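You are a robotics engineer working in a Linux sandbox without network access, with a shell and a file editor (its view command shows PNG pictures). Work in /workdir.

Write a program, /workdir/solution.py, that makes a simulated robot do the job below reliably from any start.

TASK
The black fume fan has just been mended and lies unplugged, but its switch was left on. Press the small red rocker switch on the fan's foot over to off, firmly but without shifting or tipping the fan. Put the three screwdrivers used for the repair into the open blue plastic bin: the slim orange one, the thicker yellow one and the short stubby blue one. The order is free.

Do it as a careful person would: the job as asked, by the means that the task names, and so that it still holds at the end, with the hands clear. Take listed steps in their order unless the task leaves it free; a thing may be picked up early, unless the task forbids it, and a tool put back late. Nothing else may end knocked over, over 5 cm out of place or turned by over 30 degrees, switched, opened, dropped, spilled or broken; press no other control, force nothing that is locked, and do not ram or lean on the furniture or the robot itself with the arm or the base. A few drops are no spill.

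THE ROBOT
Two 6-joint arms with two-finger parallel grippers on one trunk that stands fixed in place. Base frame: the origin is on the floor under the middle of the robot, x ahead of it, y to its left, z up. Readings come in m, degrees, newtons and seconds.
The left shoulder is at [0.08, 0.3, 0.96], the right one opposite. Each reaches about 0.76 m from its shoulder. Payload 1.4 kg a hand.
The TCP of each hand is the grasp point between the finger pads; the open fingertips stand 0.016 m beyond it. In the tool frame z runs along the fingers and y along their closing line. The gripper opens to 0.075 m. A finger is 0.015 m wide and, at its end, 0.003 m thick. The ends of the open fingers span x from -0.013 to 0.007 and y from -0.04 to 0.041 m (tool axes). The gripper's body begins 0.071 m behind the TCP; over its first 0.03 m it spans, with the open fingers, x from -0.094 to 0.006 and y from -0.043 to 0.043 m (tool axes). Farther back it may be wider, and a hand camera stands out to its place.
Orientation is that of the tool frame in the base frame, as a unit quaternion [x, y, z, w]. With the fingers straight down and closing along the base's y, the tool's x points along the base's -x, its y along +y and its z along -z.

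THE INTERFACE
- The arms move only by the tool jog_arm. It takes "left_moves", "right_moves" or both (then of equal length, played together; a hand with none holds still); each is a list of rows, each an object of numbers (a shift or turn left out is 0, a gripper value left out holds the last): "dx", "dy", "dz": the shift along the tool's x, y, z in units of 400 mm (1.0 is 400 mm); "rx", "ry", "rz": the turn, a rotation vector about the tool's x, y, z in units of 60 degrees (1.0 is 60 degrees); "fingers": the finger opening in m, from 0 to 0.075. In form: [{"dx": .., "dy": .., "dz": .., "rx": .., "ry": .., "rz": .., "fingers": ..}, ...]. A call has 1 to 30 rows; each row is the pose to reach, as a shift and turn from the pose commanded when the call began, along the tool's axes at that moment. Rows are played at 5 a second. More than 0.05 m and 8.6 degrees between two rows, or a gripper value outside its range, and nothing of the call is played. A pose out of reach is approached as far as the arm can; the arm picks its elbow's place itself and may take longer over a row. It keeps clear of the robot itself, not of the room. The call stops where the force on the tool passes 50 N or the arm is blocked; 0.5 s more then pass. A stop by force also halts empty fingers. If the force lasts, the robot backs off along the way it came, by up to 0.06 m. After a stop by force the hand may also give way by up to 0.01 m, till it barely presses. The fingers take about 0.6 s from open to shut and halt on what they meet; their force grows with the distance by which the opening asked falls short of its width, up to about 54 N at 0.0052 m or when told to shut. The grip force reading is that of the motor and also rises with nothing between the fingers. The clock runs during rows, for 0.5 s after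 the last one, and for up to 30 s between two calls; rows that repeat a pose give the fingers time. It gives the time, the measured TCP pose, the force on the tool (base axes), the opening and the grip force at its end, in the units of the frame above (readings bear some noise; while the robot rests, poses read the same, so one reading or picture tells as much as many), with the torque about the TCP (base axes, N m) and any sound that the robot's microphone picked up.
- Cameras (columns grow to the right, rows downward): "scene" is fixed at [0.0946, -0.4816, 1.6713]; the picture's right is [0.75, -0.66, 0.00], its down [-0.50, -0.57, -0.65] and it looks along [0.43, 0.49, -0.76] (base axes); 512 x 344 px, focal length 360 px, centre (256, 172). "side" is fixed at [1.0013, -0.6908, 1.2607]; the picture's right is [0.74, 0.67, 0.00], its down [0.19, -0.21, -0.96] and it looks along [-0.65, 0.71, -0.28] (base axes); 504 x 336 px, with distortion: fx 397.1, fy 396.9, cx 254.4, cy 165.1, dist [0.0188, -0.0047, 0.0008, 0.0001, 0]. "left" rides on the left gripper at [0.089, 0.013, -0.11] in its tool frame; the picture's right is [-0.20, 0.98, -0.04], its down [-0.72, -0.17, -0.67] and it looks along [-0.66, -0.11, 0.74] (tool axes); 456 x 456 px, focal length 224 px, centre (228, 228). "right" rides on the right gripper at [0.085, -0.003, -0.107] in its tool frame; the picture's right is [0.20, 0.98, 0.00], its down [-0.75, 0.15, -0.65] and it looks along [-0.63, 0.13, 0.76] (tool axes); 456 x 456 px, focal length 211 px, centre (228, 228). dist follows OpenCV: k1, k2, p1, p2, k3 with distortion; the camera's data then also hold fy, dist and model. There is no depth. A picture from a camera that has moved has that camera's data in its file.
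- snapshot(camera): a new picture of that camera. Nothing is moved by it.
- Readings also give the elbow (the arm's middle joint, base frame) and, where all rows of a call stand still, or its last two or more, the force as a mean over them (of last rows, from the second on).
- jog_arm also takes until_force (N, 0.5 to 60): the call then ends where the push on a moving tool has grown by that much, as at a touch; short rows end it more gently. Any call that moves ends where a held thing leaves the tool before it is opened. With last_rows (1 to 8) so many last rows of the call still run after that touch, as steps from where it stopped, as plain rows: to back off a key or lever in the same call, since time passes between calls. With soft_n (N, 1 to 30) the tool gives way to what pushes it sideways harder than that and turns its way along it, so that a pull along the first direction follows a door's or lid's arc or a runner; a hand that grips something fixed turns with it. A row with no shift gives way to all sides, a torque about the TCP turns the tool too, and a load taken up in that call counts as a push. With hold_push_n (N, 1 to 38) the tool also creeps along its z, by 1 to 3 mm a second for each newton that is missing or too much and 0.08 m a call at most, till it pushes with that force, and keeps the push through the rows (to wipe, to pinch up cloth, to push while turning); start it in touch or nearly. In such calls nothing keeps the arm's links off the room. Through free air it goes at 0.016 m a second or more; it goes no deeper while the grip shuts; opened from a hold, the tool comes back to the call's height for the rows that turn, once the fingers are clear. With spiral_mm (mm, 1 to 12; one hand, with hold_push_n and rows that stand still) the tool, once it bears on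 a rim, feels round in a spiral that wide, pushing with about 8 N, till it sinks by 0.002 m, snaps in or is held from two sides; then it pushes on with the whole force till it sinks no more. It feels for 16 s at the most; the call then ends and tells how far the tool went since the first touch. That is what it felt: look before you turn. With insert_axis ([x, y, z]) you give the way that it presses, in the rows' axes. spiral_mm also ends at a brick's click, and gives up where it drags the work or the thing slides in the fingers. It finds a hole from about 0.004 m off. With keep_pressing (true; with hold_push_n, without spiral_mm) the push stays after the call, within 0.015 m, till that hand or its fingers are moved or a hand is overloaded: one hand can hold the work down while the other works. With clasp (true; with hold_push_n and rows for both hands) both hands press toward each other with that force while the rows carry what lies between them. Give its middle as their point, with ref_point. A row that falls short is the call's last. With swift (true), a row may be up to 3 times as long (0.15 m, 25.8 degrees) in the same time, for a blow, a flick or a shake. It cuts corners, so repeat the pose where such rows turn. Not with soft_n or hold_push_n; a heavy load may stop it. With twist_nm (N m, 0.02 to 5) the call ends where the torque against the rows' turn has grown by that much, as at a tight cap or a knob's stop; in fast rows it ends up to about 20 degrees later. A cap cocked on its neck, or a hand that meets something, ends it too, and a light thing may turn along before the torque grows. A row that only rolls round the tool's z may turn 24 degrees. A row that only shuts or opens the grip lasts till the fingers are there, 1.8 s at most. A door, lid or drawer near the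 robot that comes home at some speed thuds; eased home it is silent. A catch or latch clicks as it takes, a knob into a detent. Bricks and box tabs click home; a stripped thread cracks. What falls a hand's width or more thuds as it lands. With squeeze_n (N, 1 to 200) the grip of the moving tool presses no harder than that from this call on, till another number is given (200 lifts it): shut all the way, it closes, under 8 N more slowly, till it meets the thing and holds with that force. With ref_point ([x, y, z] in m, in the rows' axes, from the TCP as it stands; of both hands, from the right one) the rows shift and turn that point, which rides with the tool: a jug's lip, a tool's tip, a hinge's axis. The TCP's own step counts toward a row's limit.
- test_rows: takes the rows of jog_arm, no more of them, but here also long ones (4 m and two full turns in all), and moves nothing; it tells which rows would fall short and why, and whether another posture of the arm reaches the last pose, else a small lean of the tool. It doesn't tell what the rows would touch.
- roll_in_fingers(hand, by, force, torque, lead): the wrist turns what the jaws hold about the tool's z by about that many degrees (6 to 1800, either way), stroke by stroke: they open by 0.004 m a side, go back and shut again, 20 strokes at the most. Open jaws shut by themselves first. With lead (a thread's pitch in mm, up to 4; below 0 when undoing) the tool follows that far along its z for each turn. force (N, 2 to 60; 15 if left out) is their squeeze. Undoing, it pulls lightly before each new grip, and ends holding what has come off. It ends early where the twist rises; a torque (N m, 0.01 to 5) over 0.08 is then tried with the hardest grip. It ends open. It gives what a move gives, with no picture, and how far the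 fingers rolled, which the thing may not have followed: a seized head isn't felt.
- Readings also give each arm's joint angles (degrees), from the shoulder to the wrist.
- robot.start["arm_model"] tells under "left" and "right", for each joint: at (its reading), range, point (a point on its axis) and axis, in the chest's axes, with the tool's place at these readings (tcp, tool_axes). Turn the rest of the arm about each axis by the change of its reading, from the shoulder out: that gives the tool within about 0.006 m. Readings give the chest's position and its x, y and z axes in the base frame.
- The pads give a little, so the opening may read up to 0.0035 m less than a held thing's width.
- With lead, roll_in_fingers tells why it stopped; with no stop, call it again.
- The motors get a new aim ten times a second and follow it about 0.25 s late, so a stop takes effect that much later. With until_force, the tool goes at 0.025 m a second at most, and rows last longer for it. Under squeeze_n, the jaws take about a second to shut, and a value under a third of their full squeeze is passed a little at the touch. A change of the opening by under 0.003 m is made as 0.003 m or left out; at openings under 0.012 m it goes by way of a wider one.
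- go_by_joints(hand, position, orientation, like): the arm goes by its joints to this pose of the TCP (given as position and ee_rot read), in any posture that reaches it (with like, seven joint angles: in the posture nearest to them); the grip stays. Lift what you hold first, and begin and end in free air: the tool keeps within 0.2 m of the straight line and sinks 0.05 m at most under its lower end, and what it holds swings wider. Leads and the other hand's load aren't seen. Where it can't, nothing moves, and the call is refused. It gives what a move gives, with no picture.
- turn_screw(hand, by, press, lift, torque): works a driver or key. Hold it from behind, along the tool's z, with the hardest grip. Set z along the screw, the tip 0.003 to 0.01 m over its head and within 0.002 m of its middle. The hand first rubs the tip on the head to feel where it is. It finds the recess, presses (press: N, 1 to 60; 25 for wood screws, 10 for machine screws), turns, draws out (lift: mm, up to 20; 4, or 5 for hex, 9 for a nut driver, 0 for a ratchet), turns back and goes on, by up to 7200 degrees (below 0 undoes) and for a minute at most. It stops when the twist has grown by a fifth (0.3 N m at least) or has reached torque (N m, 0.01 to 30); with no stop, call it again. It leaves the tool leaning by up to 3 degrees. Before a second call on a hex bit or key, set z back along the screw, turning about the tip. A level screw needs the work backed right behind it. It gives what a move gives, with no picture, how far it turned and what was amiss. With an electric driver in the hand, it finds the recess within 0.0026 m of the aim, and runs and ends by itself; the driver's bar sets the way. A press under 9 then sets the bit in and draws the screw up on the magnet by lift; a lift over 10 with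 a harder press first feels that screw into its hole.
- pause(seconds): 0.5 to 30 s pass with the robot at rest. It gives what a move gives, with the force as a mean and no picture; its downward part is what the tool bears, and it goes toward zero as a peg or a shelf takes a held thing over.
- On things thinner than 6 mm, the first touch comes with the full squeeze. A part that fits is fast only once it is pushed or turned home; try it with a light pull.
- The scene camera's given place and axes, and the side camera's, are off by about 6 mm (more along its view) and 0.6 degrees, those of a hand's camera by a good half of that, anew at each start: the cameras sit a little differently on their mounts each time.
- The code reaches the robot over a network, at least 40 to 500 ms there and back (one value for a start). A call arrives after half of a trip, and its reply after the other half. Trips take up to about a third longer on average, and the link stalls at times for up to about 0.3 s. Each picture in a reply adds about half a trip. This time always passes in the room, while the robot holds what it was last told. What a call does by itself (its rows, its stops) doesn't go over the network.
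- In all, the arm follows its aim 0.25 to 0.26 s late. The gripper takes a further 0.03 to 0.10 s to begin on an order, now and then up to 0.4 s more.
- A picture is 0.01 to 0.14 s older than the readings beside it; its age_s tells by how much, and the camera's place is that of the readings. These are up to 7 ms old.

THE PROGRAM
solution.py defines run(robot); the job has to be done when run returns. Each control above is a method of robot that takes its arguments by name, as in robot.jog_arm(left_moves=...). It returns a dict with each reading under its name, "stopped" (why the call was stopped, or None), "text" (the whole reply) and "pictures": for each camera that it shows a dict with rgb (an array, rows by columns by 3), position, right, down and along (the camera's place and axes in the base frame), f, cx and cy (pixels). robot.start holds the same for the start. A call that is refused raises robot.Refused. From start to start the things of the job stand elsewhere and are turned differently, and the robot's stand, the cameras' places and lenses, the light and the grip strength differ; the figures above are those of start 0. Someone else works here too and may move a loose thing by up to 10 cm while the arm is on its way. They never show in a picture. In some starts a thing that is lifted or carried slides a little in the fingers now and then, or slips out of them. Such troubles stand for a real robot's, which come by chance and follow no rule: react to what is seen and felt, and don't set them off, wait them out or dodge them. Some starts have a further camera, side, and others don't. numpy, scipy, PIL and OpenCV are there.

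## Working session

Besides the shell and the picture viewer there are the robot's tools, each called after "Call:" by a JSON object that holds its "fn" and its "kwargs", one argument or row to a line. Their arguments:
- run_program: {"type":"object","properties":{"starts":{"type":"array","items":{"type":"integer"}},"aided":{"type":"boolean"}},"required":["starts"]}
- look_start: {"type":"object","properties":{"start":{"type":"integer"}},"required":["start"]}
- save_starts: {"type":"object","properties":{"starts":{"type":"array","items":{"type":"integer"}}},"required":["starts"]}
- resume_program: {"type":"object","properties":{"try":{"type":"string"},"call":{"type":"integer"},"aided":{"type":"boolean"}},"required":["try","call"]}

Start 0 reads:
clock: 0.0
left_position: [0.3981, 0.2974, 0.8862]
left_ee_rot: [0.006, 1.0, -0.003, 0.004]
left_ft_force: [0.1, -0.9, 0.4]
left_torque: [0.03, 0.01, 0.0]
left_grip_width: 0.0749
left_gripper_force: 0.0
left_joint angles: [0.3, 26.5, 0.0, 93.3, 59.7, 89.6, -0.3]
left_elbow: [0.1979, 0.299, 1.196]
right_position: [0.3064, -0.3, 0.8843]
right_ee_rot: [-0.004, 1.0, -0.004, 0.003]
right_ft_force: [0.1, -0.4, 0.2]
right_torque: [0.01, -0.02, 0.01]
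right_grip_width: 0.0749
right_gripper_force: 0.2
right_joint angles: [0.3, 7.9, 0.0, 118.4, 53.5, 90.4, -0.3]
right_elbow: [0.116, -0.3, 1.2209]
chest position: [0.0, -0.0001, 0.9598]
chest axes: [[1.0, 0.0, 0.0], [0.0, 1.0, 0.0], [0.0, 0.0, 1.0]]
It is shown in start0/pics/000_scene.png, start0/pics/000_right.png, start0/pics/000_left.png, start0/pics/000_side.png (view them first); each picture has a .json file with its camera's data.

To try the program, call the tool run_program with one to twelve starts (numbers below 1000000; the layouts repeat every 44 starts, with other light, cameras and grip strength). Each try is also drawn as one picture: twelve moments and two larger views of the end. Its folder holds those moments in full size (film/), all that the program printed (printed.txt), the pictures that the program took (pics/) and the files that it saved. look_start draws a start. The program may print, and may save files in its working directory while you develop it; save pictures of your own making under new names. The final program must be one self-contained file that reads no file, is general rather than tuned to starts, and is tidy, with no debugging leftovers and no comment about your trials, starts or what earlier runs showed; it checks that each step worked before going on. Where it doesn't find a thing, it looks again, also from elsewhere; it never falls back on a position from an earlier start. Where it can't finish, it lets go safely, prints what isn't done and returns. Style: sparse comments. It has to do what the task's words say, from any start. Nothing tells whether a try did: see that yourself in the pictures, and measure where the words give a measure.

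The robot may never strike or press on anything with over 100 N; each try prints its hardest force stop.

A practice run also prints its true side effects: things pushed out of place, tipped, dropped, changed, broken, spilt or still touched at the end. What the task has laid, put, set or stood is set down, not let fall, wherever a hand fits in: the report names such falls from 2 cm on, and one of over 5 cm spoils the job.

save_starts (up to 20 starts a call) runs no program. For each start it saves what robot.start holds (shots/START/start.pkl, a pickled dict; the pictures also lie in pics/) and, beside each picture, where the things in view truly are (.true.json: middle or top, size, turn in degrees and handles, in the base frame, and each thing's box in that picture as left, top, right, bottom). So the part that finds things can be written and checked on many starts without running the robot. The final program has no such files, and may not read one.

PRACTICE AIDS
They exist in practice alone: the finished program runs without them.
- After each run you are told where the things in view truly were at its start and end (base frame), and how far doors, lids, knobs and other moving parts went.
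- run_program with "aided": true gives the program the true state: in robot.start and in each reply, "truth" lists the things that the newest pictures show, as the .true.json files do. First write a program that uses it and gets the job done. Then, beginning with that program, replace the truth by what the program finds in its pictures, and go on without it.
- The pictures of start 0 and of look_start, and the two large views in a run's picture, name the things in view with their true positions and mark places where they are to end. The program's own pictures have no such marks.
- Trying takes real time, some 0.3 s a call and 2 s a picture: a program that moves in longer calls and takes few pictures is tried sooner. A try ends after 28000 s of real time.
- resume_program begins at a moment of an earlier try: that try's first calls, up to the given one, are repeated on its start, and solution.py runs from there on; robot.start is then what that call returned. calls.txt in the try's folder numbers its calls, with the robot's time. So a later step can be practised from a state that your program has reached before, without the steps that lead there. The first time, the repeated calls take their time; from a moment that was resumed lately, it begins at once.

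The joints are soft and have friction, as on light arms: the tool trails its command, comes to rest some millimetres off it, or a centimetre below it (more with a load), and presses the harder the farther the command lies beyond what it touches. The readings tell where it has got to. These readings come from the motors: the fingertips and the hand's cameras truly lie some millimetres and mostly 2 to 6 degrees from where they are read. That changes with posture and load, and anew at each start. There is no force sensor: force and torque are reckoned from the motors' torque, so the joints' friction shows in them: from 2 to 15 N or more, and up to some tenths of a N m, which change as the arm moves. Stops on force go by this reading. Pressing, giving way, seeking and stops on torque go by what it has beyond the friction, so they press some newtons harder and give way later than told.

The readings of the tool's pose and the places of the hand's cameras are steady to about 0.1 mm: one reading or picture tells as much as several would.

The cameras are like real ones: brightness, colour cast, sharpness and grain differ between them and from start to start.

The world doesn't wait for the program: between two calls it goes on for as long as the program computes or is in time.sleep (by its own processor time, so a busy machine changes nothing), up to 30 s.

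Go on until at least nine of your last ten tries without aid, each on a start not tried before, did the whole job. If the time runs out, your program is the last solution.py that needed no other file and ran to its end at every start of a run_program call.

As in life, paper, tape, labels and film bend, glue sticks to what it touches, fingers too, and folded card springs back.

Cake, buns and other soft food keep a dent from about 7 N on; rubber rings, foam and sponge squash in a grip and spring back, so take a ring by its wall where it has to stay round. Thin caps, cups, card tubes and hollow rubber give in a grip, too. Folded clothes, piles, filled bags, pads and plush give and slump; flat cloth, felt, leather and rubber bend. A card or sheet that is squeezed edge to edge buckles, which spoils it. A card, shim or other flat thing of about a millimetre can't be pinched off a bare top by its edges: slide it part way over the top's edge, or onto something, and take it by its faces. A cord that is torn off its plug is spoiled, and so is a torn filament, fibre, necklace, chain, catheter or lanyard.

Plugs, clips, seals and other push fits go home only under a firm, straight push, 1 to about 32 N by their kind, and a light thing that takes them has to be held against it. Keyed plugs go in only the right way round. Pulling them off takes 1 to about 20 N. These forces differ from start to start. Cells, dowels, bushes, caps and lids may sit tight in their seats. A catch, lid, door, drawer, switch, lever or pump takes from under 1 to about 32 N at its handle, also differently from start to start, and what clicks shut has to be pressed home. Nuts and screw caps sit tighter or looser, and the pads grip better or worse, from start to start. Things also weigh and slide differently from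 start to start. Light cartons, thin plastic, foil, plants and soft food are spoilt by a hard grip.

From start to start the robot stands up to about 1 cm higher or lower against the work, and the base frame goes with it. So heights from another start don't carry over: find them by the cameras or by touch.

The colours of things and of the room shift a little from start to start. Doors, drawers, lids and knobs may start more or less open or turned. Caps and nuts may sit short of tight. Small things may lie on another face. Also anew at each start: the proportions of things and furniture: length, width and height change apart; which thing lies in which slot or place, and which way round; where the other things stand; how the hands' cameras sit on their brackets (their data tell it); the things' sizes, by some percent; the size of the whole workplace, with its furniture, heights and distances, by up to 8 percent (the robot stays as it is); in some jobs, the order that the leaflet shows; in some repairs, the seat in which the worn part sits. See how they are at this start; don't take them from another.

```bash
cd /workdir; ls -laR . | head -50; cat start0/pics/*.json; nproc; python3 -c "import cv2, scipy, numpy; print(cv2.__version__, scipy.__version__, numpy.__version__)"; pip list 2>/dev/null
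```

```text
.:
total 16
drwxr-xr-x  4 agent agent 4096 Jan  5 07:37 .
drwxr-xr-x 22 root  root  4096 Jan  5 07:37 ..
drwxr-xr-x  2 agent agent 4096 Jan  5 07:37 pics
drwxr-xr-x  3 agent agent 4096 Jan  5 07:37 start0

./pics:
total 8
drwxr-xr-x 2 agent agent 4096 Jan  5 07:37 .
drwxr-xr-x 4 agent agent 4096 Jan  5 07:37 ..

./start0:
total 12
drwxr-xr-x 3 agent agent 4096 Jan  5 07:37 .
drwxr-xr-x 4 agent agent 4096 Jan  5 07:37 ..
drwxr-xr-x 2 agent agent 4096 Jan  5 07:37 pics

./start0/pics:
total 1180
drwxr-xr-x 2 agent agent   4096 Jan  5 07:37 .
drwxr-xr-x 3 agent agent   4096 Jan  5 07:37 ..
-rw-r--r-- 1 agent agent    196 Jan  1  1970 000_left.json
-rw-r--r-- 1 agent agent 316826 Jan  1  1970 000_left.png
-rw-r--r-- 1 agent agent    198 Jan  1  1970 000_right.json
-rw-r--r-- 1 agent agent 280158 Jan  1  1970 000_right.png
-rw-r--r-- 1 agent agent    197 Jan  1  1970 000_scene.json
-rw-r--r-- 1 agent agent 309485 Jan  1  1970 000_scene.png
-rw-r--r-- 1 agent agent    276 Jan  1  1970 000_side.json
-rw-r--r-- 1 agent agent 270122 Jan  1  1970 000_side.png
{"position": [0.3082, 0.3124, 0.9961], "right": [0.2109, 0.977, 0.03], "down": [0.7133, -0.1748, 0.6787], "along": [0.6683, -0.1218, -0.7339], "f": 223.7, "cx": 228.0, "cy": 228.0, "age_s": 0.026}{"position": [0.2206, -0.3036, 0.9907], "right": [-0.2072, 0.9782, -0.0099], "down": [0.743, 0.164, 0.6488], "along": [0.6363, 0.1271, -0.7608], "f": 211.1, "cx": 228.0, "cy": 228.0, "age_s": 0.032}{"position": [0.0946, -0.4816, 1.6713], "right": [0.7522, -0.6589, 0.0], "down": [-0.502, -0.573, -0.6478], "along": [0.4268, 0.4873, -0.7618], "f": 359.8, "cx": 256.0, "cy": 172.0, "age_s": 0.021}{"position": [1.0013, -0.6908, 1.2607], "right": [0.7387, 0.6741, 0.0], "down": [0.1909, -0.2092, -0.9591], "along": [-0.6465, 0.7084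, -0.2832], "f": 397.1, "cx": 254.4, "cy": 165.1, "fy": 396.9, "dist": [0.0188, -0.0047, 0.0008, 0.0001, 0], "model": "radial", "age_s": 0.021}2
4.12.0 1.16.1 2.3.5
```

View /workdir/start0/pics/000_scene.png

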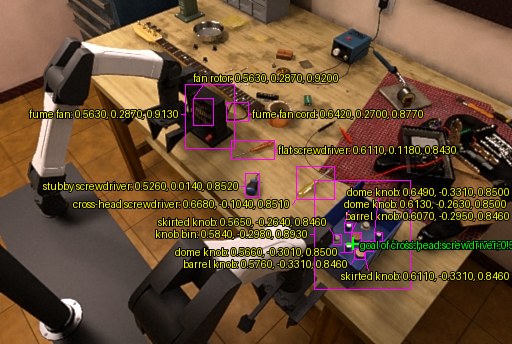

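View /workdir/start0/pics/000_right.png

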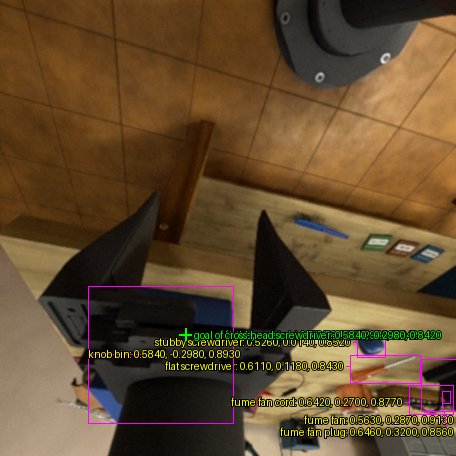

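View /workdir/start0/pics/000_left.png

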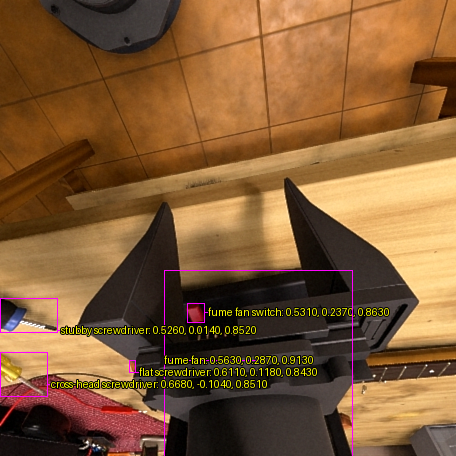

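View /workdir/start0/pics/000_side.png

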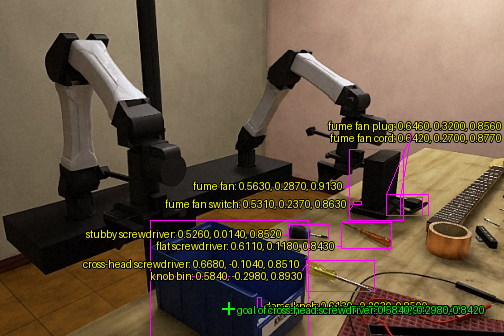

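Call:
{"fn": "save_starts", "kwargs": {
  "starts": [0,1,2,3,4,5,6,7,8,9,10,11,12,13,14,15,16,17,18,19]
}}

```text
shots/0: start.pkl, pics/000_scene.true.json, pics/000_right.true.json, pics/000_left.true.json, pics/000_side.true.json
shots/1: start.pkl, pics/000_scene.true.json, pics/000_right.true.json, pics/000_left.true.json, pics/000_side.true.json
shots/2: start.pkl, pics/000_scene.true.json, pics/000_right.true.json, pics/000_left.true.json, pics/000_side.true.json
shots/3: start.pkl, pics/000_scene.true.json, pics/000_right.true.json, pics/000_left.true.json, pics/000_side.true.json
shots/4: start.pkl, pics/000_scene.true.json, pics/000_right.true.json, pics/000_left.true.json, pics/000_side.true.json
shots/5: start.pkl, pics/000_scene.true.json, pics/000_right.true.json, pics/000_left.true.json, pics/000_side.true.json
shots/6: start.pkl, pics/000_scene.true.json, pics/000_right.true.json, pics/000_left.true.json, pics/000_side.true.json
shots/7: start.pkl, pics/000_scene.true.json, pics/000_right.true.json, pics/000_left.true.json, pics/000_side.true.json
shots/8: start.pkl, pics/000_scene.true.json, pics/000_right.true.json, pics/000_left.true.json, pics/000_side.true.json
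shots/9: start.pkl, pics/000_scene.true.json, pics/000_right.true.json, pics/000_left.true.json, pics/000_side.true.json
shots/10: start.pkl, pics/000_scene.true.json, pics/000_right.true.json, pics/000_left.true.json, pics/000_side.true.json
shots/11: start.pkl, pics/000_scene.true.json, pics/000_right.true.json, pics/000_left.true.json, pics/000_side.true.json
shots/12: start.pkl, pics/000_scene.true.json, pics/000_right.true.json, pics/000_left.true.json, pics/000_side.true.json
shots/13: start.pkl, pics/000_scene.true.json, pics/000_right.true.json, pics/000_left.true.json, pics/000_side.true.json
shots/14: start.pkl, pics/000_scene.true.json, pics/000_right.true.json, pics/000_left.true.json, pics/000_side.true.json
shots/15: start.pkl, pics/000_scene.true.json, pics/000_right.true.json, pics/000_left.true.json, pics/000_side.true.json
shots/16: start.pkl, pics/000_scene.true.json, pics/000_right.true.json, pics/000_left.true.json, pics/000_side.true.json
shots/17: start.pkl, pics/000_scene.true.json, pics/000_right.true.json, pics/000_left.true.json, pics/000_side.true.json
shots/18: start.pkl, pics/000_scene.true.json, pics/000_right.true.json, pics/000_left.true.json, pics/000_side.true.json
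shots/19: start.pkl, pics/000_scene.true.json, pics/000_right.true.json, pics/000_left.true.json, pics/000_side.true.json
```

```bash
cd /workdir; ls -R shots | head -40; cat shots/0/pics/*scene*.true.json; python3 --version; free -g; which gcc g++ cc
```

```text
shots:
0
1
10
11
12
13
14
15
16
17
18
19
2
3
4
5
6
7
8
9

shots/0:
pics
start.pkl

shots/0/pics:
000_left.json
000_left.png
000_left.true.json
000_right.json
000_right.png
000_right.true.json
000_scene.json
000_scene.png
000_scene.true.json
000_side.json
000_side.png
000_side.true.json

{"time_s": 0.0, "things": [{"name": "fume fan switch", "centre": [0.531, 0.237, 0.863], "handles": [[0.524, 0.236, 0.865], [0.537, 0.237, 0.868]], "moves": "turns", "axis": [0.09, -1.0, 0.0], "pivot": [0.532, 0.237, 0.861], "now": 12.0, "shut_open": [-12.0, 12.0]}, {"name": "fume fan", "centre": [0.563, 0.287, 0.913], "size": [0.15, 0.097, 0.155], "yaw": -85.0, "tilt": 0, "foot_top_z": [0.836, 0.99], "box": [185, 84, 234, 148]}, {"name": "flat screwdriver", "centre": [0.611, 0.118, 0.843], "size": [0.15, 0.02, 0.02], "yaw": 165.0, "tilt": 2, "foot_top_z": [0.83, 0.856], "box": [231, 140, 274, 159]}, {"name": "knob bin", "centre": [0.584, -0.298, 0.893], "size": [0.139, 0.216, 0.115], "yaw": 93.0, "tilt": 0, "foot_top_z": [0.836, 0.95], "handles": [[0.689, -0.292, 0.895]], "box": [314, 180, 410, 289]}, {"name": "stubby screwdriver", "centre": [0.526, 0.014, 0.852], "size": [0.09, 0.034, 0.031], "yaw": 33.0, "tilt": 0, "foot_top_z": [0.836, 0.867], "handles": [[0.505, 0.0, 0.851]], "box": [245, 173, 259, 196]}, {"name": "cross-head screwdriver", "centre": [0.668, -0.104, 0.851], "size": [0.156, 0.027, 0.026], "yaw": 1.0, "tilt": 3, "foot_top_z": [0.834, 0.867], "box": [296, 166, 334, 199]}, {"name": "fan rotor", "centre": [0.563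, 0.287, 0.92], "moves": "turns", "axis": [1.0, 0.09, 0.0], "pivot": [0.563, 0.287, 0.92], "now": 0.0, "shut_open": [0.0, 360.0], "box": [193, 98, 213, 125]}, {"name": "fume fan cord", "centre": [0.642, 0.27, 0.877], "corners": [[0.685, 0.301, 0.883], [0.599, 0.316, 0.871], [0.606, 0.249, 0.891], [0.681, 0.222, 0.882]], "top_z": 0.891, "box": [226, 102, 248, 121]}, {"name": "fume fan plug", "centre": [0.646, 0.32, 0.856], "size": [0.034, 0.038, 0.041], "yaw": -89.0, "tilt": 1, "foot_top_z": [0.835, 0.877]}, {"name": "dome knob", "centre": [0.566, -0.301, 0.85], "size": [0.017, 0.017, 0.02], "yaw": 62.0, "tilt": 0, "foot_top_z": [0.839, 0.86], "box": [344, 243, 352, 252]}, {"name": "skirted knob", "centre": [0.565, -0.264, 0.846], "size": [0.025, 0.025, 0.013], "yaw": 109.0, "tilt": 0, "foot_top_z": [0.839, 0.853], "box": [333, 234, 341, 244]}, {"name": "barrel knob", "centre": [0.576, -0.331, 0.846], "size": [0.025, 0.025, 0.013], "yaw": 15.0, "tilt": 0, "foot_top_z": [0.839, 0.852], "box": [354, 248, 365, 259]}, {"name": "barrel knob", "centre": [0.607, -0.295, 0.846], "size": [0.025, 0.025, 0.013], "yaw": -79.0, "tilt": 0, "foot_top_z": [0.839, 0.852], "box": [351, 232, 361, 243]}, {"name": "skirted knob", "centre": [0.611, -0.331, 0.846], "size": [0.025, 0.025, 0.013], "yaw": -126.0, "tilt": 0, "foot_top_z": [0.839, 0.853], "box": [363, 241, 373, 251]}, {"name": "dome knob", "centre": [0.613, -0.263, 0.85], "size": [0.017, 0.017, 0.02], "yaw": -32.0, "tilt": 0, "foot_top_z": [0.839, 0.86], "box": [344, 223, 352, 232]}, {"name": "dome knob", "centre": [0.649, -0.331, 0.85], "size": [0.017, 0.017, 0.02], "yaw": 93.0, "tilt": 0, "foot_top_z": [0.839, 0.86], "box": [374, 232, 382, 241]}]}Python 3.13.15
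               total        used        free      shared  buff/cache   available
Mem:               3           0           3           0           0           3
Swap:              0           0           0which: no gcc in (/usr/local/sbin:/usr/local/bin:/usr/sbin:/usr/bin:/sbin:/bin)
which: no g++ in (/usr/local/sbin:/usr/local/bin:/usr/sbin:/usr/bin:/sbin:/bin)
which: no cc in (/usr/local/sbin:/usr/local/bin:/usr/sbin:/usr/bin:/sbin:/bin)
```

Call:
{"fn": "save_starts", "kwargs": {
  "starts": [20,21,22,23,24,25,26,27,28,29,30,31]
}}

```text
shots/20: start.pkl, pics/000_scene.true.json, pics/000_right.true.json, pics/000_left.true.json, pics/000_side.true.json
shots/21: start.pkl, pics/000_scene.true.json, pics/000_right.true.json, pics/000_left.true.json, pics/000_side.true.json
shots/22: start.pkl, pics/000_scene.true.json, pics/000_right.true.json, pics/000_left.true.json, pics/000_side.true.json
shots/23: start.pkl, pics/000_scene.true.json, pics/000_right.true.json, pics/000_left.true.json, pics/000_side.true.json
shots/24: start.pkl, pics/000_scene.true.json, pics/000_right.true.json, pics/000_left.true.json, pics/000_side.true.json
shots/25: start.pkl, pics/000_scene.true.json, pics/000_right.true.json, pics/000_left.true.json, pics/000_side.true.json
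shots/26: start.pkl, pics/000_scene.true.json, pics/000_right.true.json, pics/000_left.true.json, pics/000_side.true.json
shots/27: start.pkl, pics/000_scene.true.json, pics/000_right.true.json, pics/000_left.true.json, pics/000_side.true.json
shots/28: start.pkl, pics/000_scene.true.json, pics/000_right.true.json, pics/000_left.true.json, pics/000_side.true.json
shots/29: start.pkl, pics/000_scene.true.json, pics/000_right.true.json, pics/000_left.true.json, pics/000_side.true.json
shots/30: start.pkl, pics/000_scene.true.json, pics/000_right.true.json, pics/000_left.true.json, pics/000_side.true.json
shots/31: start.pkl, pics/000_scene.true.json, pics/000_right.true.json, pics/000_left.true.json, pics/000_side.true.json
```

```bash
cd /workdir; cat > tab.py <<'E'
import pickle, json, glob, numpy as np
for s in range(20):
    d=pickle.load(open(f'shots/{s}/start.pkl','rb'))
    if s==0:
        print({k:(v if k not in('pictures',) else list(v)) for k,v in d.items()})
    T={}
    for f in glob.glob(f'shots/{s}/pics/*.true.json'):
        for t in json.load(open(f))['things']: T[t['name']]=t
    print(s, list(d['pictures']), d['left_position'], d['right_position'], d['pictures']['scene']['position'], d['pictures']['scene']['f'])
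    for n in ['fume fan switch','fume fan','knob bin','flat screwdriver','cross-head screwdriver','stubby screwdriver']:
        t=T.get(n)
        if t: print('   ',n,{k:v for k,v in t.items() if k not in('name','box','moves','shut_open')})
        else: print('   ',n,None)
E
python3 tab.py
```

```text
{'stopped': None, 'text': 'clock: 0.0\nleft_position: [0.3981, 0.2974, 0.8862]\nleft_ee_rot: [0.006, 1.0, -0.003, 0.004]\nleft_ft_force: [0.1, -0.9, 0.4]\nleft_torque: [0.03, 0.01, 0.0]\nleft_grip_width: 0.0749\nleft_gripper_force: 0.0\nleft_joint angles: [0.3, 26.5, 0.0, 93.3, 59.7, 89.6, -0.3]\nleft_elbow: [0.1979, 0.299, 1.196]\nright_position: [0.3064, -0.3, 0.8843]\nright_ee_rot: [-0.004, 1.0, -0.004, 0.003]\nright_ft_force: [0.1, -0.4, 0.2]\nright_torque: [0.01, -0.02, 0.01]\nright_grip_width: 0.0749\nright_gripper_force: 0.2\nright_joint angles: [0.3, 7.9, 0.0, 118.4, 53.5, 90.4, -0.3]\nright_elbow: [0.116, -0.3, 1.2209]\nchest position: [0.0, -0.0001, 0.9598]\nchest axes: [[1.0, 0.0, 0.0], [0.0, 1.0, 0.0], [0.0, 0.0, 1.0]]', 'clock': 0.0, 'left_position': [0.3981, 0.2974, 0.8862], 'left_ee_rot': [0.006, 1.0, -0.003, 0.004], 'left_ft_force': [0.1, -0.9, 0.4], 'left_torque': [0.03, 0.01, 0.0], 'left_grip_width': 0.0749, 'left_gripper_force': 0.0, 'left_joint angles': [0.3, 26.5, 0.0, 93.3, 59.7, 89.6, -0.3], 'left_elbow': [0.1979, 0.299, 1.196], 'right_position': [0.3064, -0.3, 0.8843], 'right_ee_rot': [-0.004, 1.0, -0.004, 0.003], 'right_ft_force': [0.1, -0.4, 0.2], 'right_torque': [0.01, -0.02, 0.01], 'right_grip_width': 0.0749, 'right_gripper_force': 0.2, 'right_joint angles': [0.3, 7.9, 0.0, 118.4, 53.5, 90.4, -0.3], 'right_elbow': [0.116, -0.3, 1.2209], 'chest position': [0.0, -0.0001, 0.9598], 'chest axes': [[1.0, 0.0, 0.0], [0.0, 1.0, 0.0], [0.0, 0.0, 1.0]],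 'pictures': ['scene', 'right', 'left', 'side'], 'arm_model': {'left': {'at': [0.29, 26.46, 0.0, 93.31, 59.74, 89.6, -0.32], 'range': [[-148.0, 173.0], [-88.0, 118.0], [0.0, 0.0], [2.0, 175.0], [-88.0, 88.0], [2.0, 178.0], [-118.0, 118.0]], 'point': [[0.06, 0.3, -0.0409], [0.08, 0.2999, 0.0], [0.08, 0.2999, 0.0], [0.1976, 0.2993, 0.2363], [0.4401, 0.298, 0.1668], [0.4802, 0.2979, 0.0931], [0.441, 0.2978, 0.0575]], 'axis': [[0.0, 0.0, -1.0], [0.0051, 1.0, 0.0], [0.0, 0.0, 0.0], [0.0051, 1.0, 0.0], [0.0051, 1.0, 0.0], [1.0, -0.0051, 0.0086], [-0.0085, 0.007, 0.9999]], 'slides': [False, False, False, False, False, False, False], 'tcp': [0.3981, 0.2974, -0.0739], 'tool_axes': [[-0.9999, 0.0107, -0.0086], [0.0107, 0.9999, -0.0069], [0.0085, -0.007, -0.9999]]}, 'right': {'at': [0.28, 7.9, 0.0, 118.35, 53.49, 90.37, -0.26], 'range': [[-148.0, 173.0], [-88.0, 118.0], [0.0, 0.0], [2.0, 175.0], [-88.0, 88.0], [2.0, 178.0], [-118.0, 118.0]], 'point': [[0.06, -0.3, -0.0409], [0.08, -0.2999, 0.0], [0.08, -0.2999, 0.0], [0.1163, -0.2997, 0.2615], [0.3493, -0.2985, 0.165], [0.3892, -0.2984, 0.0912], [0.3498, -0.2988, 0.0557]], 'axis': [[0.0, 0.0, 1.0], [-0.005, 1.0, 0.0], [0.0, 0.0, 0.0], [-0.005, 1.0, 0.0], [-0.005, 1.0, 0.0], [-1.0, -0.005, -0.0046], [0.0046, -0.0064, -1.0]], 'slides': [False, False, False, False, False, False, False], 'tcp': [0.3064, -0.3, -0.0755], 'tool_axes': [[-0.9999, -0.0096, -0.0045], [-0.0095, 0.9999, -0.0064], [0.0046, -0.0064, -1.0]]}}}
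0 ['scene', 'right', 'left', 'side'] [0.3981, 0.2974, 0.8862] [0.3064, -0.3, 0.8843] [ 0.0946 -0.4816  1.6713] 359.8
    fume fan switch {'centre': [0.531, 0.237, 0.863], 'handles': [[0.524, 0.236, 0.865], [0.537, 0.237, 0.868]], 'axis': [0.09, -1.0, 0.0], 'pivot': [0.532, 0.237, 0.861], 'now': 12.0}
    fume fan {'centre': [0.563, 0.287, 0.913], 'size': [0.15, 0.097, 0.155], 'yaw': -85.0, 'tilt': 0, 'foot_top_z': [0.836, 0.99]}
    knob bin {'centre': [0.584, -0.298, 0.893], 'size': [0.139, 0.216, 0.115], 'yaw': 93.0, 'tilt': 0, 'foot_top_z': [0.836, 0.95], 'handles': [[0.689, -0.292, 0.895]]}
    flat screwdriver {'centre': [0.611, 0.118, 0.843], 'size': [0.15, 0.02, 0.02], 'yaw': 165.0, 'tilt': 2, 'foot_top_z': [0.83, 0.856]}
    cross-head screwdriver {'centre': [0.668, -0.104, 0.851], 'size': [0.156, 0.027, 0.026], 'yaw': 1.0, 'tilt': 3, 'foot_top_z': [0.834, 0.867]}
    stubby screwdriver {'centre': [0.526, 0.014, 0.852], 'size': [0.09, 0.034, 0.031], 'yaw': 33.0, 'tilt': 0, 'foot_top_z': [0.836, 0.867], 'handles': [[0.505, 0.0, 0.851]]}
1 ['scene', 'right', 'left', 'side'] [0.3025, 0.562, 0.889] [0.3985, -0.2992, 0.8855] [0.0509 0.7609 1.6441] 288.3
    fume fan switch {'centre': [0.517, 0.278, 0.883], 'handles': [[0.51, 0.277, 0.884], [0.523, 0.28, 0.887]], 'axis': [0.19, -0.98, 0.0], 'pivot': [0.517, 0.279, 0.881], 'now': 12.0}
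    fume fan {'centre': [0.543, 0.335, 0.933], 'size': [0.162, 0.097, 0.155], 'yaw': -79.0, 'tilt': 0, 'foot_top_z': [0.855, 1.011]}
    knob bin {'centre': [0.599, -0.205, 0.918], 'size': [0.14, 0.213, 0.125], 'yaw': 161.0, 'tilt': 0, 'foot_top_z': [0.855, 0.98], 'handles': [[0.634, -0.107, 0.92]]}
    flat screwdriver {'centre': [0.667, 0.081, 0.863], 'size': [0.146, 0.02, 0.02], 'yaw': 75.0, 'tilt': 3, 'foot_top_z': [0.85, 0.875]}
    cross-head screwdriver {'centre': [0.683, -0.017, 0.87], 'size': [0.152, 0.026, 0.026], 'yaw': 5.0, 'tilt': 3, 'foot_top_z': [0.853, 0.887]}
    stubby screwdriver {'centre': [0.567, 0.038, 0.871], 'size': [0.088, 0.033, 0.032], 'yaw': 85.0, 'tilt': 0, 'foot_top_z': [0.855, 0.887], 'handles': [[0.565, 0.014, 0.871]]}
2 ['scene', 'right', 'left', 'side'] [0.2539, 0.1026, 1.027] [0.2535, -0.104, 1.0273] [ 0.9684 -0.5628  1.4588] 358.6
    fume fan switch {'centre': [0.601, 0.139, 0.754], 'handles': [[0.594, 0.139, 0.756], [0.606, 0.139, 0.759]], 'axis': [0.06, -1.0, 0.0], 'pivot': [0.601, 0.139, 0.753], 'now': 12.0}
    fume fan {'centre': [0.631, 0.185, 0.801], 'size': [0.141, 0.09, 0.143], 'yaw': -87.0, 'tilt': 0, 'foot_top_z': [0.729, 0.873]}
    knob bin {'centre': [0.583, -0.29, 0.783], 'size': [0.131, 0.213, 0.107], 'yaw': 156.0, 'tilt': 0, 'foot_top_z': [0.729, 0.836], 'handles': [[0.625, -0.195, 0.785]]}
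    flat screwdriver {'centre': [0.53, -0.069, 0.735], 'size': [0.144, 0.019, 0.016], 'yaw': -113.0, 'tilt': 2, 'foot_top_z': [0.724, 0.745]}
    cross-head screwdriver {'centre': [0.678, -0.105, 0.741], 'size': [0.151, 0.026, 0.021], 'yaw': 3.0, 'tilt': 2, 'foot_top_z': [0.728, 0.755]}
    stubby screwdriver {'centre': [0.615, -0.01, 0.743], 'size': [0.092, 0.035, 0.028], 'yaw': -82.0, 'tilt': 0, 'foot_top_z': [0.729, 0.758], 'handles': [[0.612, 0.015, 0.743]]}
3 ['scene', 'right', 'left', 'side'] [0.3974, 0.2998, 0.8854] [0.3972, -0.2992, 0.8842] [ 0.1958 -0.3708  1.6894] 472.6
    fume fan switch {'centre': [0.564, 0.163, 0.824], 'handles': [[0.558, 0.165, 0.825], [0.57, 0.162, 0.828]], 'axis': [-0.19, -0.98, 0.0], 'pivot': [0.565, 0.163, 0.822], 'now': 12.0}
    fume fan {'centre': [0.606, 0.204, 0.87], 'size': [0.154, 0.089, 0.143], 'yaw': -101.0, 'tilt': 0, 'foot_top_z': [0.799, 0.941]}
    knob bin {'centre': [0.548, -0.244, 0.856], 'size': [0.139, 0.207, 0.115], 'yaw': -179.0, 'tilt': 0, 'foot_top_z': [0.799, 0.914], 'handles': [[0.546, -0.143, 0.858]]}
    flat screwdriver {'centre': [0.734, 0.055, 0.805], 'size': [0.158, 0.021, 0.017], 'yaw': 58.0, 'tilt': 2, 'foot_top_z': [0.793, 0.816]}
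    cross-head screwdriver {'centre': [0.673, -0.08, 0.812], 'size': [0.165, 0.028, 0.023], 'yaw': 0.0, 'tilt': 2, 'foot_top_z': [0.797, 0.826]}
    stubby screwdriver {'centre': [0.51, -0.003, 0.813], 'size': [0.084, 0.032, 0.029], 'yaw': 112.0, 'tilt': 0, 'foot_top_z': [0.799, 0.828], 'handles': [[0.518, -0.024, 0.813]]}
4 ['scene', 'right', 'left', 'side'] [0.3975, 0.2987, 0.8855] [0.306, -0.301, 0.8842] [ 0.8852 -0.3871  1.6873] 398.7
    fume fan switch {'centre': [0.556, 0.147, 0.799], 'handles': [[0.549, 0.147, 0.801], [0.562, 0.147, 0.803]], 'axis': [-0.03, -1.0, 0.0], 'pivot': [0.556, 0.147, 0.797], 'now': 12.0}
    fume fan {'centre': [0.593, 0.195, 0.848], 'size': [0.157, 0.094, 0.151], 'yaw': -92.0, 'tilt': 0, 'foot_top_z': [0.772, 0.923]}
    knob bin {'centre': [0.47, -0.37, 0.829], 'size': [0.138, 0.207, 0.114], 'yaw': -14.0, 'tilt': 0, 'foot_top_z': [0.772, 0.886], 'handles': [[0.445, -0.468, 0.831]]}
    flat screwdriver {'centre': [0.452, 0.058, 0.779], 'size': [0.158, 0.021, 0.018], 'yaw': 84.0, 'tilt': 2, 'foot_top_z': [0.767, 0.79]}
    cross-head screwdriver {'centre': [0.612, -0.1, 0.782], 'size': [0.164, 0.028, 0.023], 'yaw': -2.0, 'tilt': 3, 'foot_top_z': [0.767, 0.798]}
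    stubby screwdriver {'centre': [0.619, 0.071, 0.787], 'size': [0.083, 0.032, 0.03], 'yaw': -20.0, 'tilt': 0, 'foot_top_z': [0.772, 0.802], 'handles': [[0.598, 0.079, 0.787]]}
5 ['scene', 'right', 'left', 'side'] [0.3928, 0.3032, 0.8915] [0.3075, -0.3023, 0.8846] [ 0.7757 -0.6899  1.5937] 375.8
    fume fan switch {'centre': [0.615, 0.118, 0.874], 'handles': [[0.608, 0.118, 0.876], [0.62, 0.118, 0.878]], 'axis': [0.0, -1.0, 0.0], 'pivot': [0.615, 0.118, 0.873], 'now': 12.0}
    fume fan {'centre': [0.648, 0.163, 0.919], 'size': [0.143, 0.087, 0.139], 'yaw': -90.0, 'tilt': 0, 'foot_top_z': [0.85, 0.989]}
    knob bin {'centre': [0.562, -0.308, 0.908], 'size': [0.139, 0.206, 0.117], 'yaw': -83.0, 'tilt': 0, 'foot_top_z': [0.85, 0.967], 'handles': [[0.462, -0.32, 0.91]]}
    flat screwdriver {'centre': [0.671, -0.038, 0.857], 'size': [0.161, 0.022, 0.02], 'yaw': 7.0, 'tilt': 2, 'foot_top_z': [0.844, 0.87]}
    cross-head screwdriver {'centre': [0.673, -0.139, 0.864], 'size': [0.168, 0.029, 0.026], 'yaw': 0.0, 'tilt': 3, 'foot_top_z': [0.848, 0.881]}
    stubby screwdriver {'centre': [0.53, -0.051, 0.866], 'size': [0.095, 0.036, 0.033], 'yaw': -66.0, 'tilt': 0, 'foot_top_z': [0.85, 0.883], 'handles': [[0.52, -0.028, 0.866]]}
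6 ['scene', 'right', 'left', 'side'] [0.3969, 0.299, 0.8864] [0.3977, -0.3003, 0.8858] [0.5885 0.5894 1.5165] 388.6
    fume fan switch {'centre': [0.58, 0.063, 0.782], 'handles': [[0.573, 0.063, 0.784], [0.586, 0.062, 0.787]], 'axis': [-0.09, -1.0, 0.0], 'pivot': [0.581, 0.063, 0.781], 'now': 12.0}
    fume fan {'centre': [0.621, 0.11, 0.833], 'size': [0.162, 0.097, 0.155], 'yaw': -95.0, 'tilt': 0, 'foot_top_z': [0.755, 0.91]}
    knob bin {'centre': [0.483, -0.391, 0.81], 'size': [0.136, 0.22, 0.109], 'yaw': -152.0, 'tilt': 0, 'foot_top_z': [0.755, 0.864], 'handles': [[0.433, -0.297, 0.812]]}
    flat screwdriver {'centre': [0.455, -0.143, 0.762], 'size': [0.154, 0.021, 0.018], 'yaw': -130.0, 'tilt': 2, 'foot_top_z': [0.75, 0.774]}
    cross-head screwdriver {'centre': [0.621, -0.183, 0.769], 'size': [0.16, 0.027, 0.024], 'yaw': -5.0, 'tilt': 2, 'foot_top_z': [0.753, 0.784]}
    stubby screwdriver {'centre': [0.46, 0.004, 0.769], 'size': [0.091, 0.034, 0.027], 'yaw': 165.0, 'tilt': 0, 'foot_top_z': [0.755, 0.783], 'handles': [[0.484, -0.003, 0.768]]}
7 ['scene', 'right', 'left', 'side'] [0.3957, 0.2982, 0.8883] [0.3941, -0.303, 0.8844] [ 1.0127 -0.9237  1.7192] 472.6
    fume fan switch {'centre': [0.52, 0.135, 0.78], 'handles': [[0.513, 0.135, 0.782], [0.526, 0.134, 0.784]], 'axis': [-0.03, -1.0, 0.0], 'pivot': [0.521, 0.135, 0.778], 'now': 12.0}
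    fume fan {'centre': [0.557, 0.179, 0.828], 'size': [0.147, 0.094, 0.15], 'yaw': -92.0, 'tilt': 0, 'foot_top_z': [0.754, 0.903]}
    knob bin {'centre': [0.51, -0.401, 0.808], 'size': [0.142, 0.223, 0.109], 'yaw': -101.0, 'tilt': 0, 'foot_top_z': [0.754, 0.862], 'handles': [[0.403, -0.38, 0.81]]}
    flat screwdriver {'centre': [0.616, 0.011, 0.76], 'size': [0.165, 0.022, 0.017], 'yaw': 5.0, 'tilt': 2, 'foot_top_z': [0.749, 0.771]}
    cross-head screwdriver {'centre': [0.601, -0.092, 0.766], 'size': [0.172, 0.029, 0.023], 'yaw': 3.0, 'tilt': 2, 'foot_top_z': [0.752, 0.781]}
    stubby screwdriver {'centre': [0.472, -0.004, 0.769], 'size': [0.093, 0.035, 0.031], 'yaw': -155.0, 'tilt': 0, 'foot_top_z': [0.754, 0.785], 'handles': [[0.495, 0.006, 0.769]]}
8 ['scene', 'right', 'left', 'side'] [0.3974, 0.3011, 0.8852] [0.3049, -0.2976, 0.8838] [ 0.57   -0.8076  1.5016] 392.5
    fume fan switch None
    fume fan {'centre': [0.585, 0.215, 0.933], 'size': [0.161, 0.09, 0.145], 'yaw': -87.0, 'tilt': 0, 'foot_top_z': [0.861, 1.005]}
    knob bin {'centre': [0.54, -0.274, 0.922], 'size': [0.141, 0.216, 0.122], 'yaw': 40.0, 'tilt': 0, 'foot_top_z': [0.861, 0.983], 'handles': [[0.608, -0.355, 0.924]]}
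    flat screwdriver {'centre': [0.652, 0.025, 0.868], 'size': [0.167, 0.022, 0.019], 'yaw': 2.0, 'tilt': 2, 'foot_top_z': [0.855, 0.881]}
    cross-head screwdriver {'centre': [0.63, -0.092, 0.875], 'size': [0.174, 0.03, 0.026], 'yaw': 3.0, 'tilt': 2, 'foot_top_z': [0.859, 0.892]}
    stubby screwdriver {'centre': [0.431, 0.145, 0.878], 'size': [0.086, 0.032, 0.034], 'yaw': -180.0, 'tilt': 0, 'foot_top_z': [0.861, 0.895], 'handles': [[0.455, 0.146, 0.877]]}
9 ['scene', 'right', 'left', 'side'] [0.3972, 0.3013, 0.8847] [0.3929, -0.2999, 0.8841] [ 0.4246 -0.8747  1.9337] 472.6
    fume fan switch None
    fume fan {'centre': [0.58, 0.203, 0.835], 'size': [0.149, 0.087, 0.14], 'yaw': -94.0, 'tilt': 0, 'foot_top_z': [0.765, 0.905]}
    knob bin {'centre': [0.638, -0.344, 0.821], 'size': [0.136, 0.215, 0.113], 'yaw': -156.0, 'tilt': 0, 'foot_top_z': [0.765, 0.878], 'handles': [[0.594, -0.248, 0.823]]}
    flat screwdriver {'centre': [0.572, -0.037, 0.771], 'size': [0.161, 0.022, 0.018], 'yaw': -71.0, 'tilt': 2, 'foot_top_z': [0.759, 0.783]}
    cross-head screwdriver {'centre': [0.708, -0.075, 0.777], 'size': [0.168, 0.029, 0.024], 'yaw': 6.0, 'tilt': 1, 'foot_top_z': [0.764, 0.79]}
    stubby screwdriver {'centre': [0.649, 0.021, 0.78], 'size': [0.089, 0.034, 0.031], 'yaw': 176.0, 'tilt': 0, 'foot_top_z': [0.765, 0.796], 'handles': [[0.673, 0.019, 0.78]]}
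10 ['scene', 'right', 'left', 'side'] [0.3968, 0.2996, 0.8854] [0.3967, -0.3006, 0.8845] [ 0.8166 -0.5628  1.7298] 318.2
    fume fan switch {'centre': [0.594, 0.153, 0.858], 'handles': [[0.587, 0.152, 0.86], [0.6, 0.154, 0.863]], 'axis': [0.13, -0.99, 0.0], 'pivot': [0.595, 0.154, 0.856], 'now': 12.0}
    fume fan {'centre': [0.625, 0.202, 0.909], 'size': [0.141, 0.099, 0.158], 'yaw': -82.0, 'tilt': 0, 'foot_top_z': [0.83, 0.988]}
    knob bin {'centre': [0.641, -0.324, 0.887], 'size': [0.137, 0.202, 0.113], 'yaw': -14.0, 'tilt': 0, 'foot_top_z': [0.83, 0.943], 'handles': [[0.617, -0.419, 0.889]]}
    flat screwdriver {'centre': [0.529, 0.049, 0.837], 'size': [0.146, 0.02, 0.018], 'yaw': -119.0, 'tilt': 2, 'foot_top_z': [0.825, 0.849]}
    cross-head screwdriver {'centre': [0.71, -0.05, 0.844], 'size': [0.153, 0.026, 0.024], 'yaw': 7.0, 'tilt': 3, 'foot_top_z': [0.828, 0.86]}
    stubby screwdriver {'centre': [0.511, 0.161, 0.846], 'size': [0.093, 0.035, 0.032], 'yaw': -83.0, 'tilt': 0, 'foot_top_z': [0.83, 0.862], 'handles': [[0.508, 0.186, 0.845]]}
11 ['scene', 'right', 'left', 'side'] [0.3975, 0.2972, 0.885] [0.3975, -0.3028, 0.8835] [ 0.8848 -1.2285  2.1232] 472.6
    fume fan switch {'centre': [0.573, 0.146, 0.783], 'handles': [[0.566, 0.146, 0.785], [0.579, 0.146, 0.787]], 'axis': [0.03, -1.0, 0.0], 'pivot': [0.573, 0.146, 0.781], 'now': 12.0}
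    fume fan {'centre': [0.607, 0.191, 0.831], 'size': [0.141, 0.093, 0.15], 'yaw': -88.0, 'tilt': 0, 'foot_top_z': [0.757, 0.906]}
    knob bin {'centre': [0.58, -0.38, 0.811], 'size': [0.141, 0.212, 0.108], 'yaw': -3.0, 'tilt': 0, 'foot_top_z': [0.757, 0.864], 'handles': [[0.575, -0.483, 0.813]]}
    flat screwdriver {'centre': [0.787, 0.003, 0.763], 'size': [0.166, 0.022, 0.018], 'yaw': 10.0, 'tilt': 2, 'foot_top_z': [0.751, 0.775]}
    cross-head screwdriver {'centre': [0.634, -0.096, 0.767], 'size': [0.173, 0.03, 0.023], 'yaw': 2.0, 'tilt': 2, 'foot_top_z': [0.752, 0.782]}
    stubby screwdriver {'centre': [0.512, 0.052, 0.771], 'size': [0.09, 0.034, 0.028], 'yaw': 33.0, 'tilt': 0, 'foot_top_z': [0.757, 0.784], 'handles': [[0.492, 0.038, 0.77]]}
12 ['scene', 'right', 'left', 'side'] [0.3068, 0.3003, 0.885] [0.3059, -0.3004, 0.8848] [ 0.0108 -0.9222  1.7776] 472.6
    fume fan switch {'centre': [0.619, 0.214, 0.914], 'handles': [[0.612, 0.213, 0.916], [0.625, 0.216, 0.918]], 'axis': [0.24, -0.97, 0.0], 'pivot': [0.62, 0.214, 0.912], 'now': 12.0}
    fume fan {'centre': [0.643, 0.27, 0.964], 'size': [0.154, 0.096, 0.153], 'yaw': -76.0, 'tilt': 0, 'foot_top_z': [0.887, 1.04]}
    knob bin {'centre': [0.555, -0.25, 0.948], 'size': [0.144, 0.229, 0.123], 'yaw': -169.0, 'tilt': 0, 'foot_top_z': [0.887, 1.01], 'handles': [[0.534, -0.14, 0.951]]}
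    flat screwdriver {'centre': [0.716, 0.132, 0.894], 'size': [0.158, 0.021, 0.021], 'yaw': 22.0, 'tilt': 2, 'foot_top_z': [0.881, 0.908]}
    cross-head screwdriver {'centre': [0.677, 0.017, 0.903], 'size': [0.165, 0.028, 0.028], 'yaw': 3.0, 'tilt': 3, 'foot_top_z': [0.885, 0.92]}
    stubby screwdriver {'centre': [0.51, 0.138, 0.903], 'size': [0.091, 0.034, 0.032], 'yaw': 31.0, 'tilt': 0, 'foot_top_z': [0.887, 0.919], 'handles': [[0.489, 0.125, 0.902]]}
13 ['scene', 'right', 'left', 'side'] [0.3965, 0.3, 0.8851] [0.3052, -0.3014, 0.8841] [ 0.2832 -0.6801  1.7133] 393.1
    fume fan switch {'centre': [0.607, 0.051, 0.858], 'handles': [[0.6, 0.052, 0.86], [0.613, 0.051, 0.862]], 'axis': [-0.1, -1.0, 0.0], 'pivot': [0.607, 0.051, 0.856], 'now': 12.0}
    fume fan {'centre': [0.648, 0.096, 0.908], 'size': [0.155, 0.097, 0.155], 'yaw': -96.0, 'tilt': 0, 'foot_top_z': [0.831, 0.986]}
    knob bin {'centre': [0.498, -0.376, 0.891], 'size': [0.137, 0.212, 0.121], 'yaw': -24.0, 'tilt': 0, 'foot_top_z': [0.831, 0.951], 'handles': [[0.457, -0.47, 0.893]]}
    flat screwdriver {'centre': [0.518, -0.06, 0.838], 'size': [0.168, 0.023, 0.02], 'yaw': 167.0, 'tilt': 2, 'foot_top_z': [0.825, 0.851]}
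    cross-head screwdriver {'centre': [0.638, -0.197, 0.845], 'size': [0.176, 0.03, 0.026], 'yaw': -6.0, 'tilt': 2, 'foot_top_z': [0.829, 0.862]}
    stubby screwdriver {'centre': [0.504, 0.017, 0.846], 'size': [0.087, 0.033, 0.03], 'yaw': -132.0, 'tilt': 0, 'foot_top_z': [0.831, 0.861], 'handles': [[0.52, 0.034, 0.845]]}
14 ['scene', 'right', 'left', 'side'] [0.3977, 0.2982, 0.8856] [0.3966, -0.2997, 0.8844] [0.1811 0.3219 1.6542] 394.3
    fume fan switch {'centre': [0.604, 0.163, 0.801], 'handles': [[0.597, 0.163, 0.803], [0.609, 0.163, 0.806]], 'axis': [0.0, -1.0, 0.0], 'pivot': [0.604, 0.163, 0.8], 'now': 12.0}
    fume fan {'centre': [0.636, 0.208, 0.846], 'size': [0.143, 0.086, 0.138], 'yaw': -90.0, 'tilt': 0, 'foot_top_z': [0.777, 0.915]}
    knob bin {'centre': [0.592, -0.279, 0.833], 'size': [0.135, 0.21, 0.111], 'yaw': 2.0, 'tilt': 0, 'foot_top_z': [0.777, 0.889], 'handles': [[0.596, -0.381, 0.835]]}
    flat screwdriver {'centre': [0.682, 0.037, 0.784], 'size': [0.159, 0.021, 0.018], 'yaw': -116.0, 'tilt': 2, 'foot_top_z': [0.772, 0.795]}
    cross-head screwdriver {'centre': [0.699, -0.079, 0.79], 'size': [0.166, 0.028, 0.023], 'yaw': 4.0, 'tilt': 2, 'foot_top_z': [0.775, 0.805]}
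    stubby screwdriver {'centre': [0.538, -0.023, 0.791], 'size': [0.086, 0.032, 0.028], 'yaw': 25.0, 'tilt': 0, 'foot_top_z': [0.777, 0.805], 'handles': [[0.517, -0.034, 0.791]]}
15 ['scene', 'right', 'left', 'side'] [0.3973, 0.2996, 0.885] [0.306, -0.3027, 0.8843] [ 1.0548 -0.3915  1.5536] 425.8
    fume fan switch {'centre': [0.606, 0.165, 0.844], 'handles': [[0.599, 0.165, 0.846], [0.612, 0.166, 0.848]], 'axis': [0.11, -0.99, 0.0], 'pivot': [0.606, 0.165, 0.842], 'now': 12.0}
    fume fan {'centre': [0.636, 0.217, 0.893], 'size': [0.153, 0.095, 0.153], 'yaw': -84.0, 'tilt': 0, 'foot_top_z': [0.817, 0.97]}
    knob bin {'centre': [0.494, -0.272, 0.873], 'size': [0.137, 0.22, 0.113], 'yaw': 160.0, 'tilt': 0, 'foot_top_z': [0.817, 0.93], 'handles': [[0.53, -0.171, 0.875]]}
    flat screwdriver {'centre': [0.639, 0.032, 0.824], 'size': [0.164, 0.022, 0.019], 'yaw': 22.0, 'tilt': 2, 'foot_top_z': [0.811, 0.837]}
    cross-head screwdriver {'centre': [0.642, -0.101, 0.831], 'size': [0.171, 0.029, 0.025], 'yaw': -3.0, 'tilt': 2, 'foot_top_z': [0.815, 0.848]}
    stubby screwdriver {'centre': [0.505, 0.077, 0.832], 'size': [0.088, 0.033, 0.031], 'yaw': 110.0, 'tilt': 0, 'foot_top_z': [0.817, 0.848], 'handles': [[0.514, 0.055, 0.832]]}
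16 ['scene', 'right', 'left', 'side'] [0.397, 0.2976, 0.885] [0.3069, -0.2988, 0.8846] [ 0.7814 -0.517   1.7927] 333.8
    fume fan switch {'centre': [0.605, 0.163, 0.873], 'handles': [[0.598, 0.163, 0.874], [0.61, 0.164, 0.877]], 'axis': [0.02, -1.0, 0.0], 'pivot': [0.605, 0.163, 0.871], 'now': 12.0}
    fume fan {'centre': [0.638, 0.216, 0.921], 'size': [0.166, 0.094, 0.15], 'yaw': -89.0, 'tilt': 0, 'foot_top_z': [0.846, 0.996]}
    knob bin {'centre': [0.551, -0.341, 0.906], 'size': [0.146, 0.22, 0.12], 'yaw': -107.0, 'tilt': 0, 'foot_top_z': [0.846, 0.966], 'handles': [[0.448, -0.31, 0.908]]}
    flat screwdriver {'centre': [0.656, 0.0, 0.853], 'size': [0.151, 0.02, 0.018], 'yaw': 169.0, 'tilt': 4, 'foot_top_z': [0.839, 0.867]}
    cross-head screwdriver {'centre': [0.693, -0.068, 0.86], 'size': [0.158, 0.027, 0.024], 'yaw': 2.0, 'tilt': 3, 'foot_top_z': [0.844, 0.876]}
    stubby screwdriver {'centre': [0.515, 0.117, 0.862], 'size': [0.09, 0.034, 0.031], 'yaw': -165.0, 'tilt': 0, 'foot_top_z': [0.846, 0.877], 'handles': [[0.539, 0.123, 0.861]]}
17 ['scene', 'right', 'left', 'side'] [0.3979, 0.2981, 0.8856] [0.3984, -0.2997, 0.8847] [ 1.0523 -0.5213  1.464 ] 379.2
    fume fan switch {'centre': [0.493, 0.116, 0.797], 'handles': [[0.485, 0.114, 0.799], [0.498, 0.117, 0.802]], 'axis': [0.24, -0.97, 0.0], 'pivot': [0.493, 0.116, 0.795], 'now': 12.0}
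    fume fan {'centre': [0.517, 0.168, 0.847], 'size': [0.144, 0.097, 0.156], 'yaw': -76.0, 'tilt': 0, 'foot_top_z': [0.77, 0.925]}
    knob bin {'centre': [0.567, -0.329, 0.823], 'size': [0.134, 0.207, 0.107], 'yaw': -13.0, 'tilt': 0, 'foot_top_z': [0.77, 0.877], 'handles': [[0.544, -0.427, 0.825]]}
    flat screwdriver {'centre': [0.49, -0.099, 0.776], 'size': [0.151, 0.02, 0.018], 'yaw': -63.0, 'tilt': 2, 'foot_top_z': [0.764, 0.788]}
    cross-head screwdriver {'centre': [0.627, -0.13, 0.783], 'size': [0.157, 0.027, 0.023], 'yaw': 1.0, 'tilt': 2, 'foot_top_z': [0.768, 0.798]}
    stubby screwdriver {'centre': [0.507, 0.033, 0.784], 'size': [0.088, 0.033, 0.029], 'yaw': 139.0, 'tilt': 0, 'foot_top_z': [0.77, 0.798], 'handles': [[0.525, 0.018, 0.783]]}
18 ['scene', 'right', 'left', 'side'] [0.3986, 0.3027, 0.8869] [0.3961, -0.3033, 0.8856] [ 0.8708 -0.5291  1.6197] 343.4
    fume fan switch None
    fume fan {'centre': [0.562, 0.202, 0.825], 'size': [0.158, 0.089, 0.142], 'yaw': -94.0, 'tilt': 0, 'foot_top_z': [0.754, 0.897]}
    knob bin {'centre': [0.503, -0.375, 0.808], 'size': [0.14, 0.22, 0.107], 'yaw': 77.0, 'tilt': 0, 'foot_top_z': [0.754, 0.862], 'handles': [[0.608, -0.399, 0.81]]}
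    flat screwdriver {'centre': [0.705, 0.051, 0.761], 'size': [0.162, 0.022, 0.018], 'yaw': -9.0, 'tilt': 2, 'foot_top_z': [0.749, 0.772]}
    cross-head screwdriver {'centre': [0.615, -0.123, 0.764], 'size': [0.169, 0.029, 0.023], 'yaw': -3.0, 'tilt': 3, 'foot_top_z': [0.748, 0.78]}
    stubby screwdriver {'centre': [0.558, 0.081, 0.77], 'size': [0.085, 0.032, 0.031], 'yaw': 163.0, 'tilt': 0, 'foot_top_z': [0.754, 0.785], 'handles': [[0.58, 0.074, 0.769]]}
19 ['scene', 'right', 'left', 'side'] [0.3992, 0.2998, 0.8852] [0.3071, -0.2999, 0.8843] [ 0.2625 -0.5178  1.6929] 387.2
    fume fan switch {'centre': [0.571, 0.101, 0.798], 'handles': [[0.564, 0.101, 0.8], [0.576, 0.101, 0.803]], 'axis': [-0.05, -1.0, 0.0], 'pivot': [0.571, 0.101, 0.797], 'now': 12.0}
    fume fan {'centre': [0.606, 0.15, 0.845], 'size': [0.162, 0.089, 0.143], 'yaw': -93.0, 'tilt': 0, 'foot_top_z': [0.773, 0.916]}
    knob bin {'centre': [0.499, -0.363, 0.829], 'size': [0.141, 0.21, 0.112], 'yaw': 78.0, 'tilt': 0, 'foot_top_z': [0.773, 0.885], 'handles': [[0.599, -0.384, 0.831]]}
    flat screwdriver {'centre': [0.648, -0.004, 0.78], 'size': [0.162, 0.022, 0.018], 'yaw': -16.0, 'tilt': 2, 'foot_top_z': [0.768, 0.792]}
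    cross-head screwdriver {'centre': [0.62, -0.154, 0.783], 'size': [0.169, 0.029, 0.024], 'yaw': -3.0, 'tilt': 3, 'foot_top_z': [0.767, 0.799]}
    stubby screwdriver {'centre': [0.482, 0.082, 0.788], 'size': [0.092, 0.035, 0.029], 'yaw': 128.0, 'tilt': 0, 'foot_top_z': [0.773, 0.802], 'handles': [[0.498, 0.063, 0.787]]}
```

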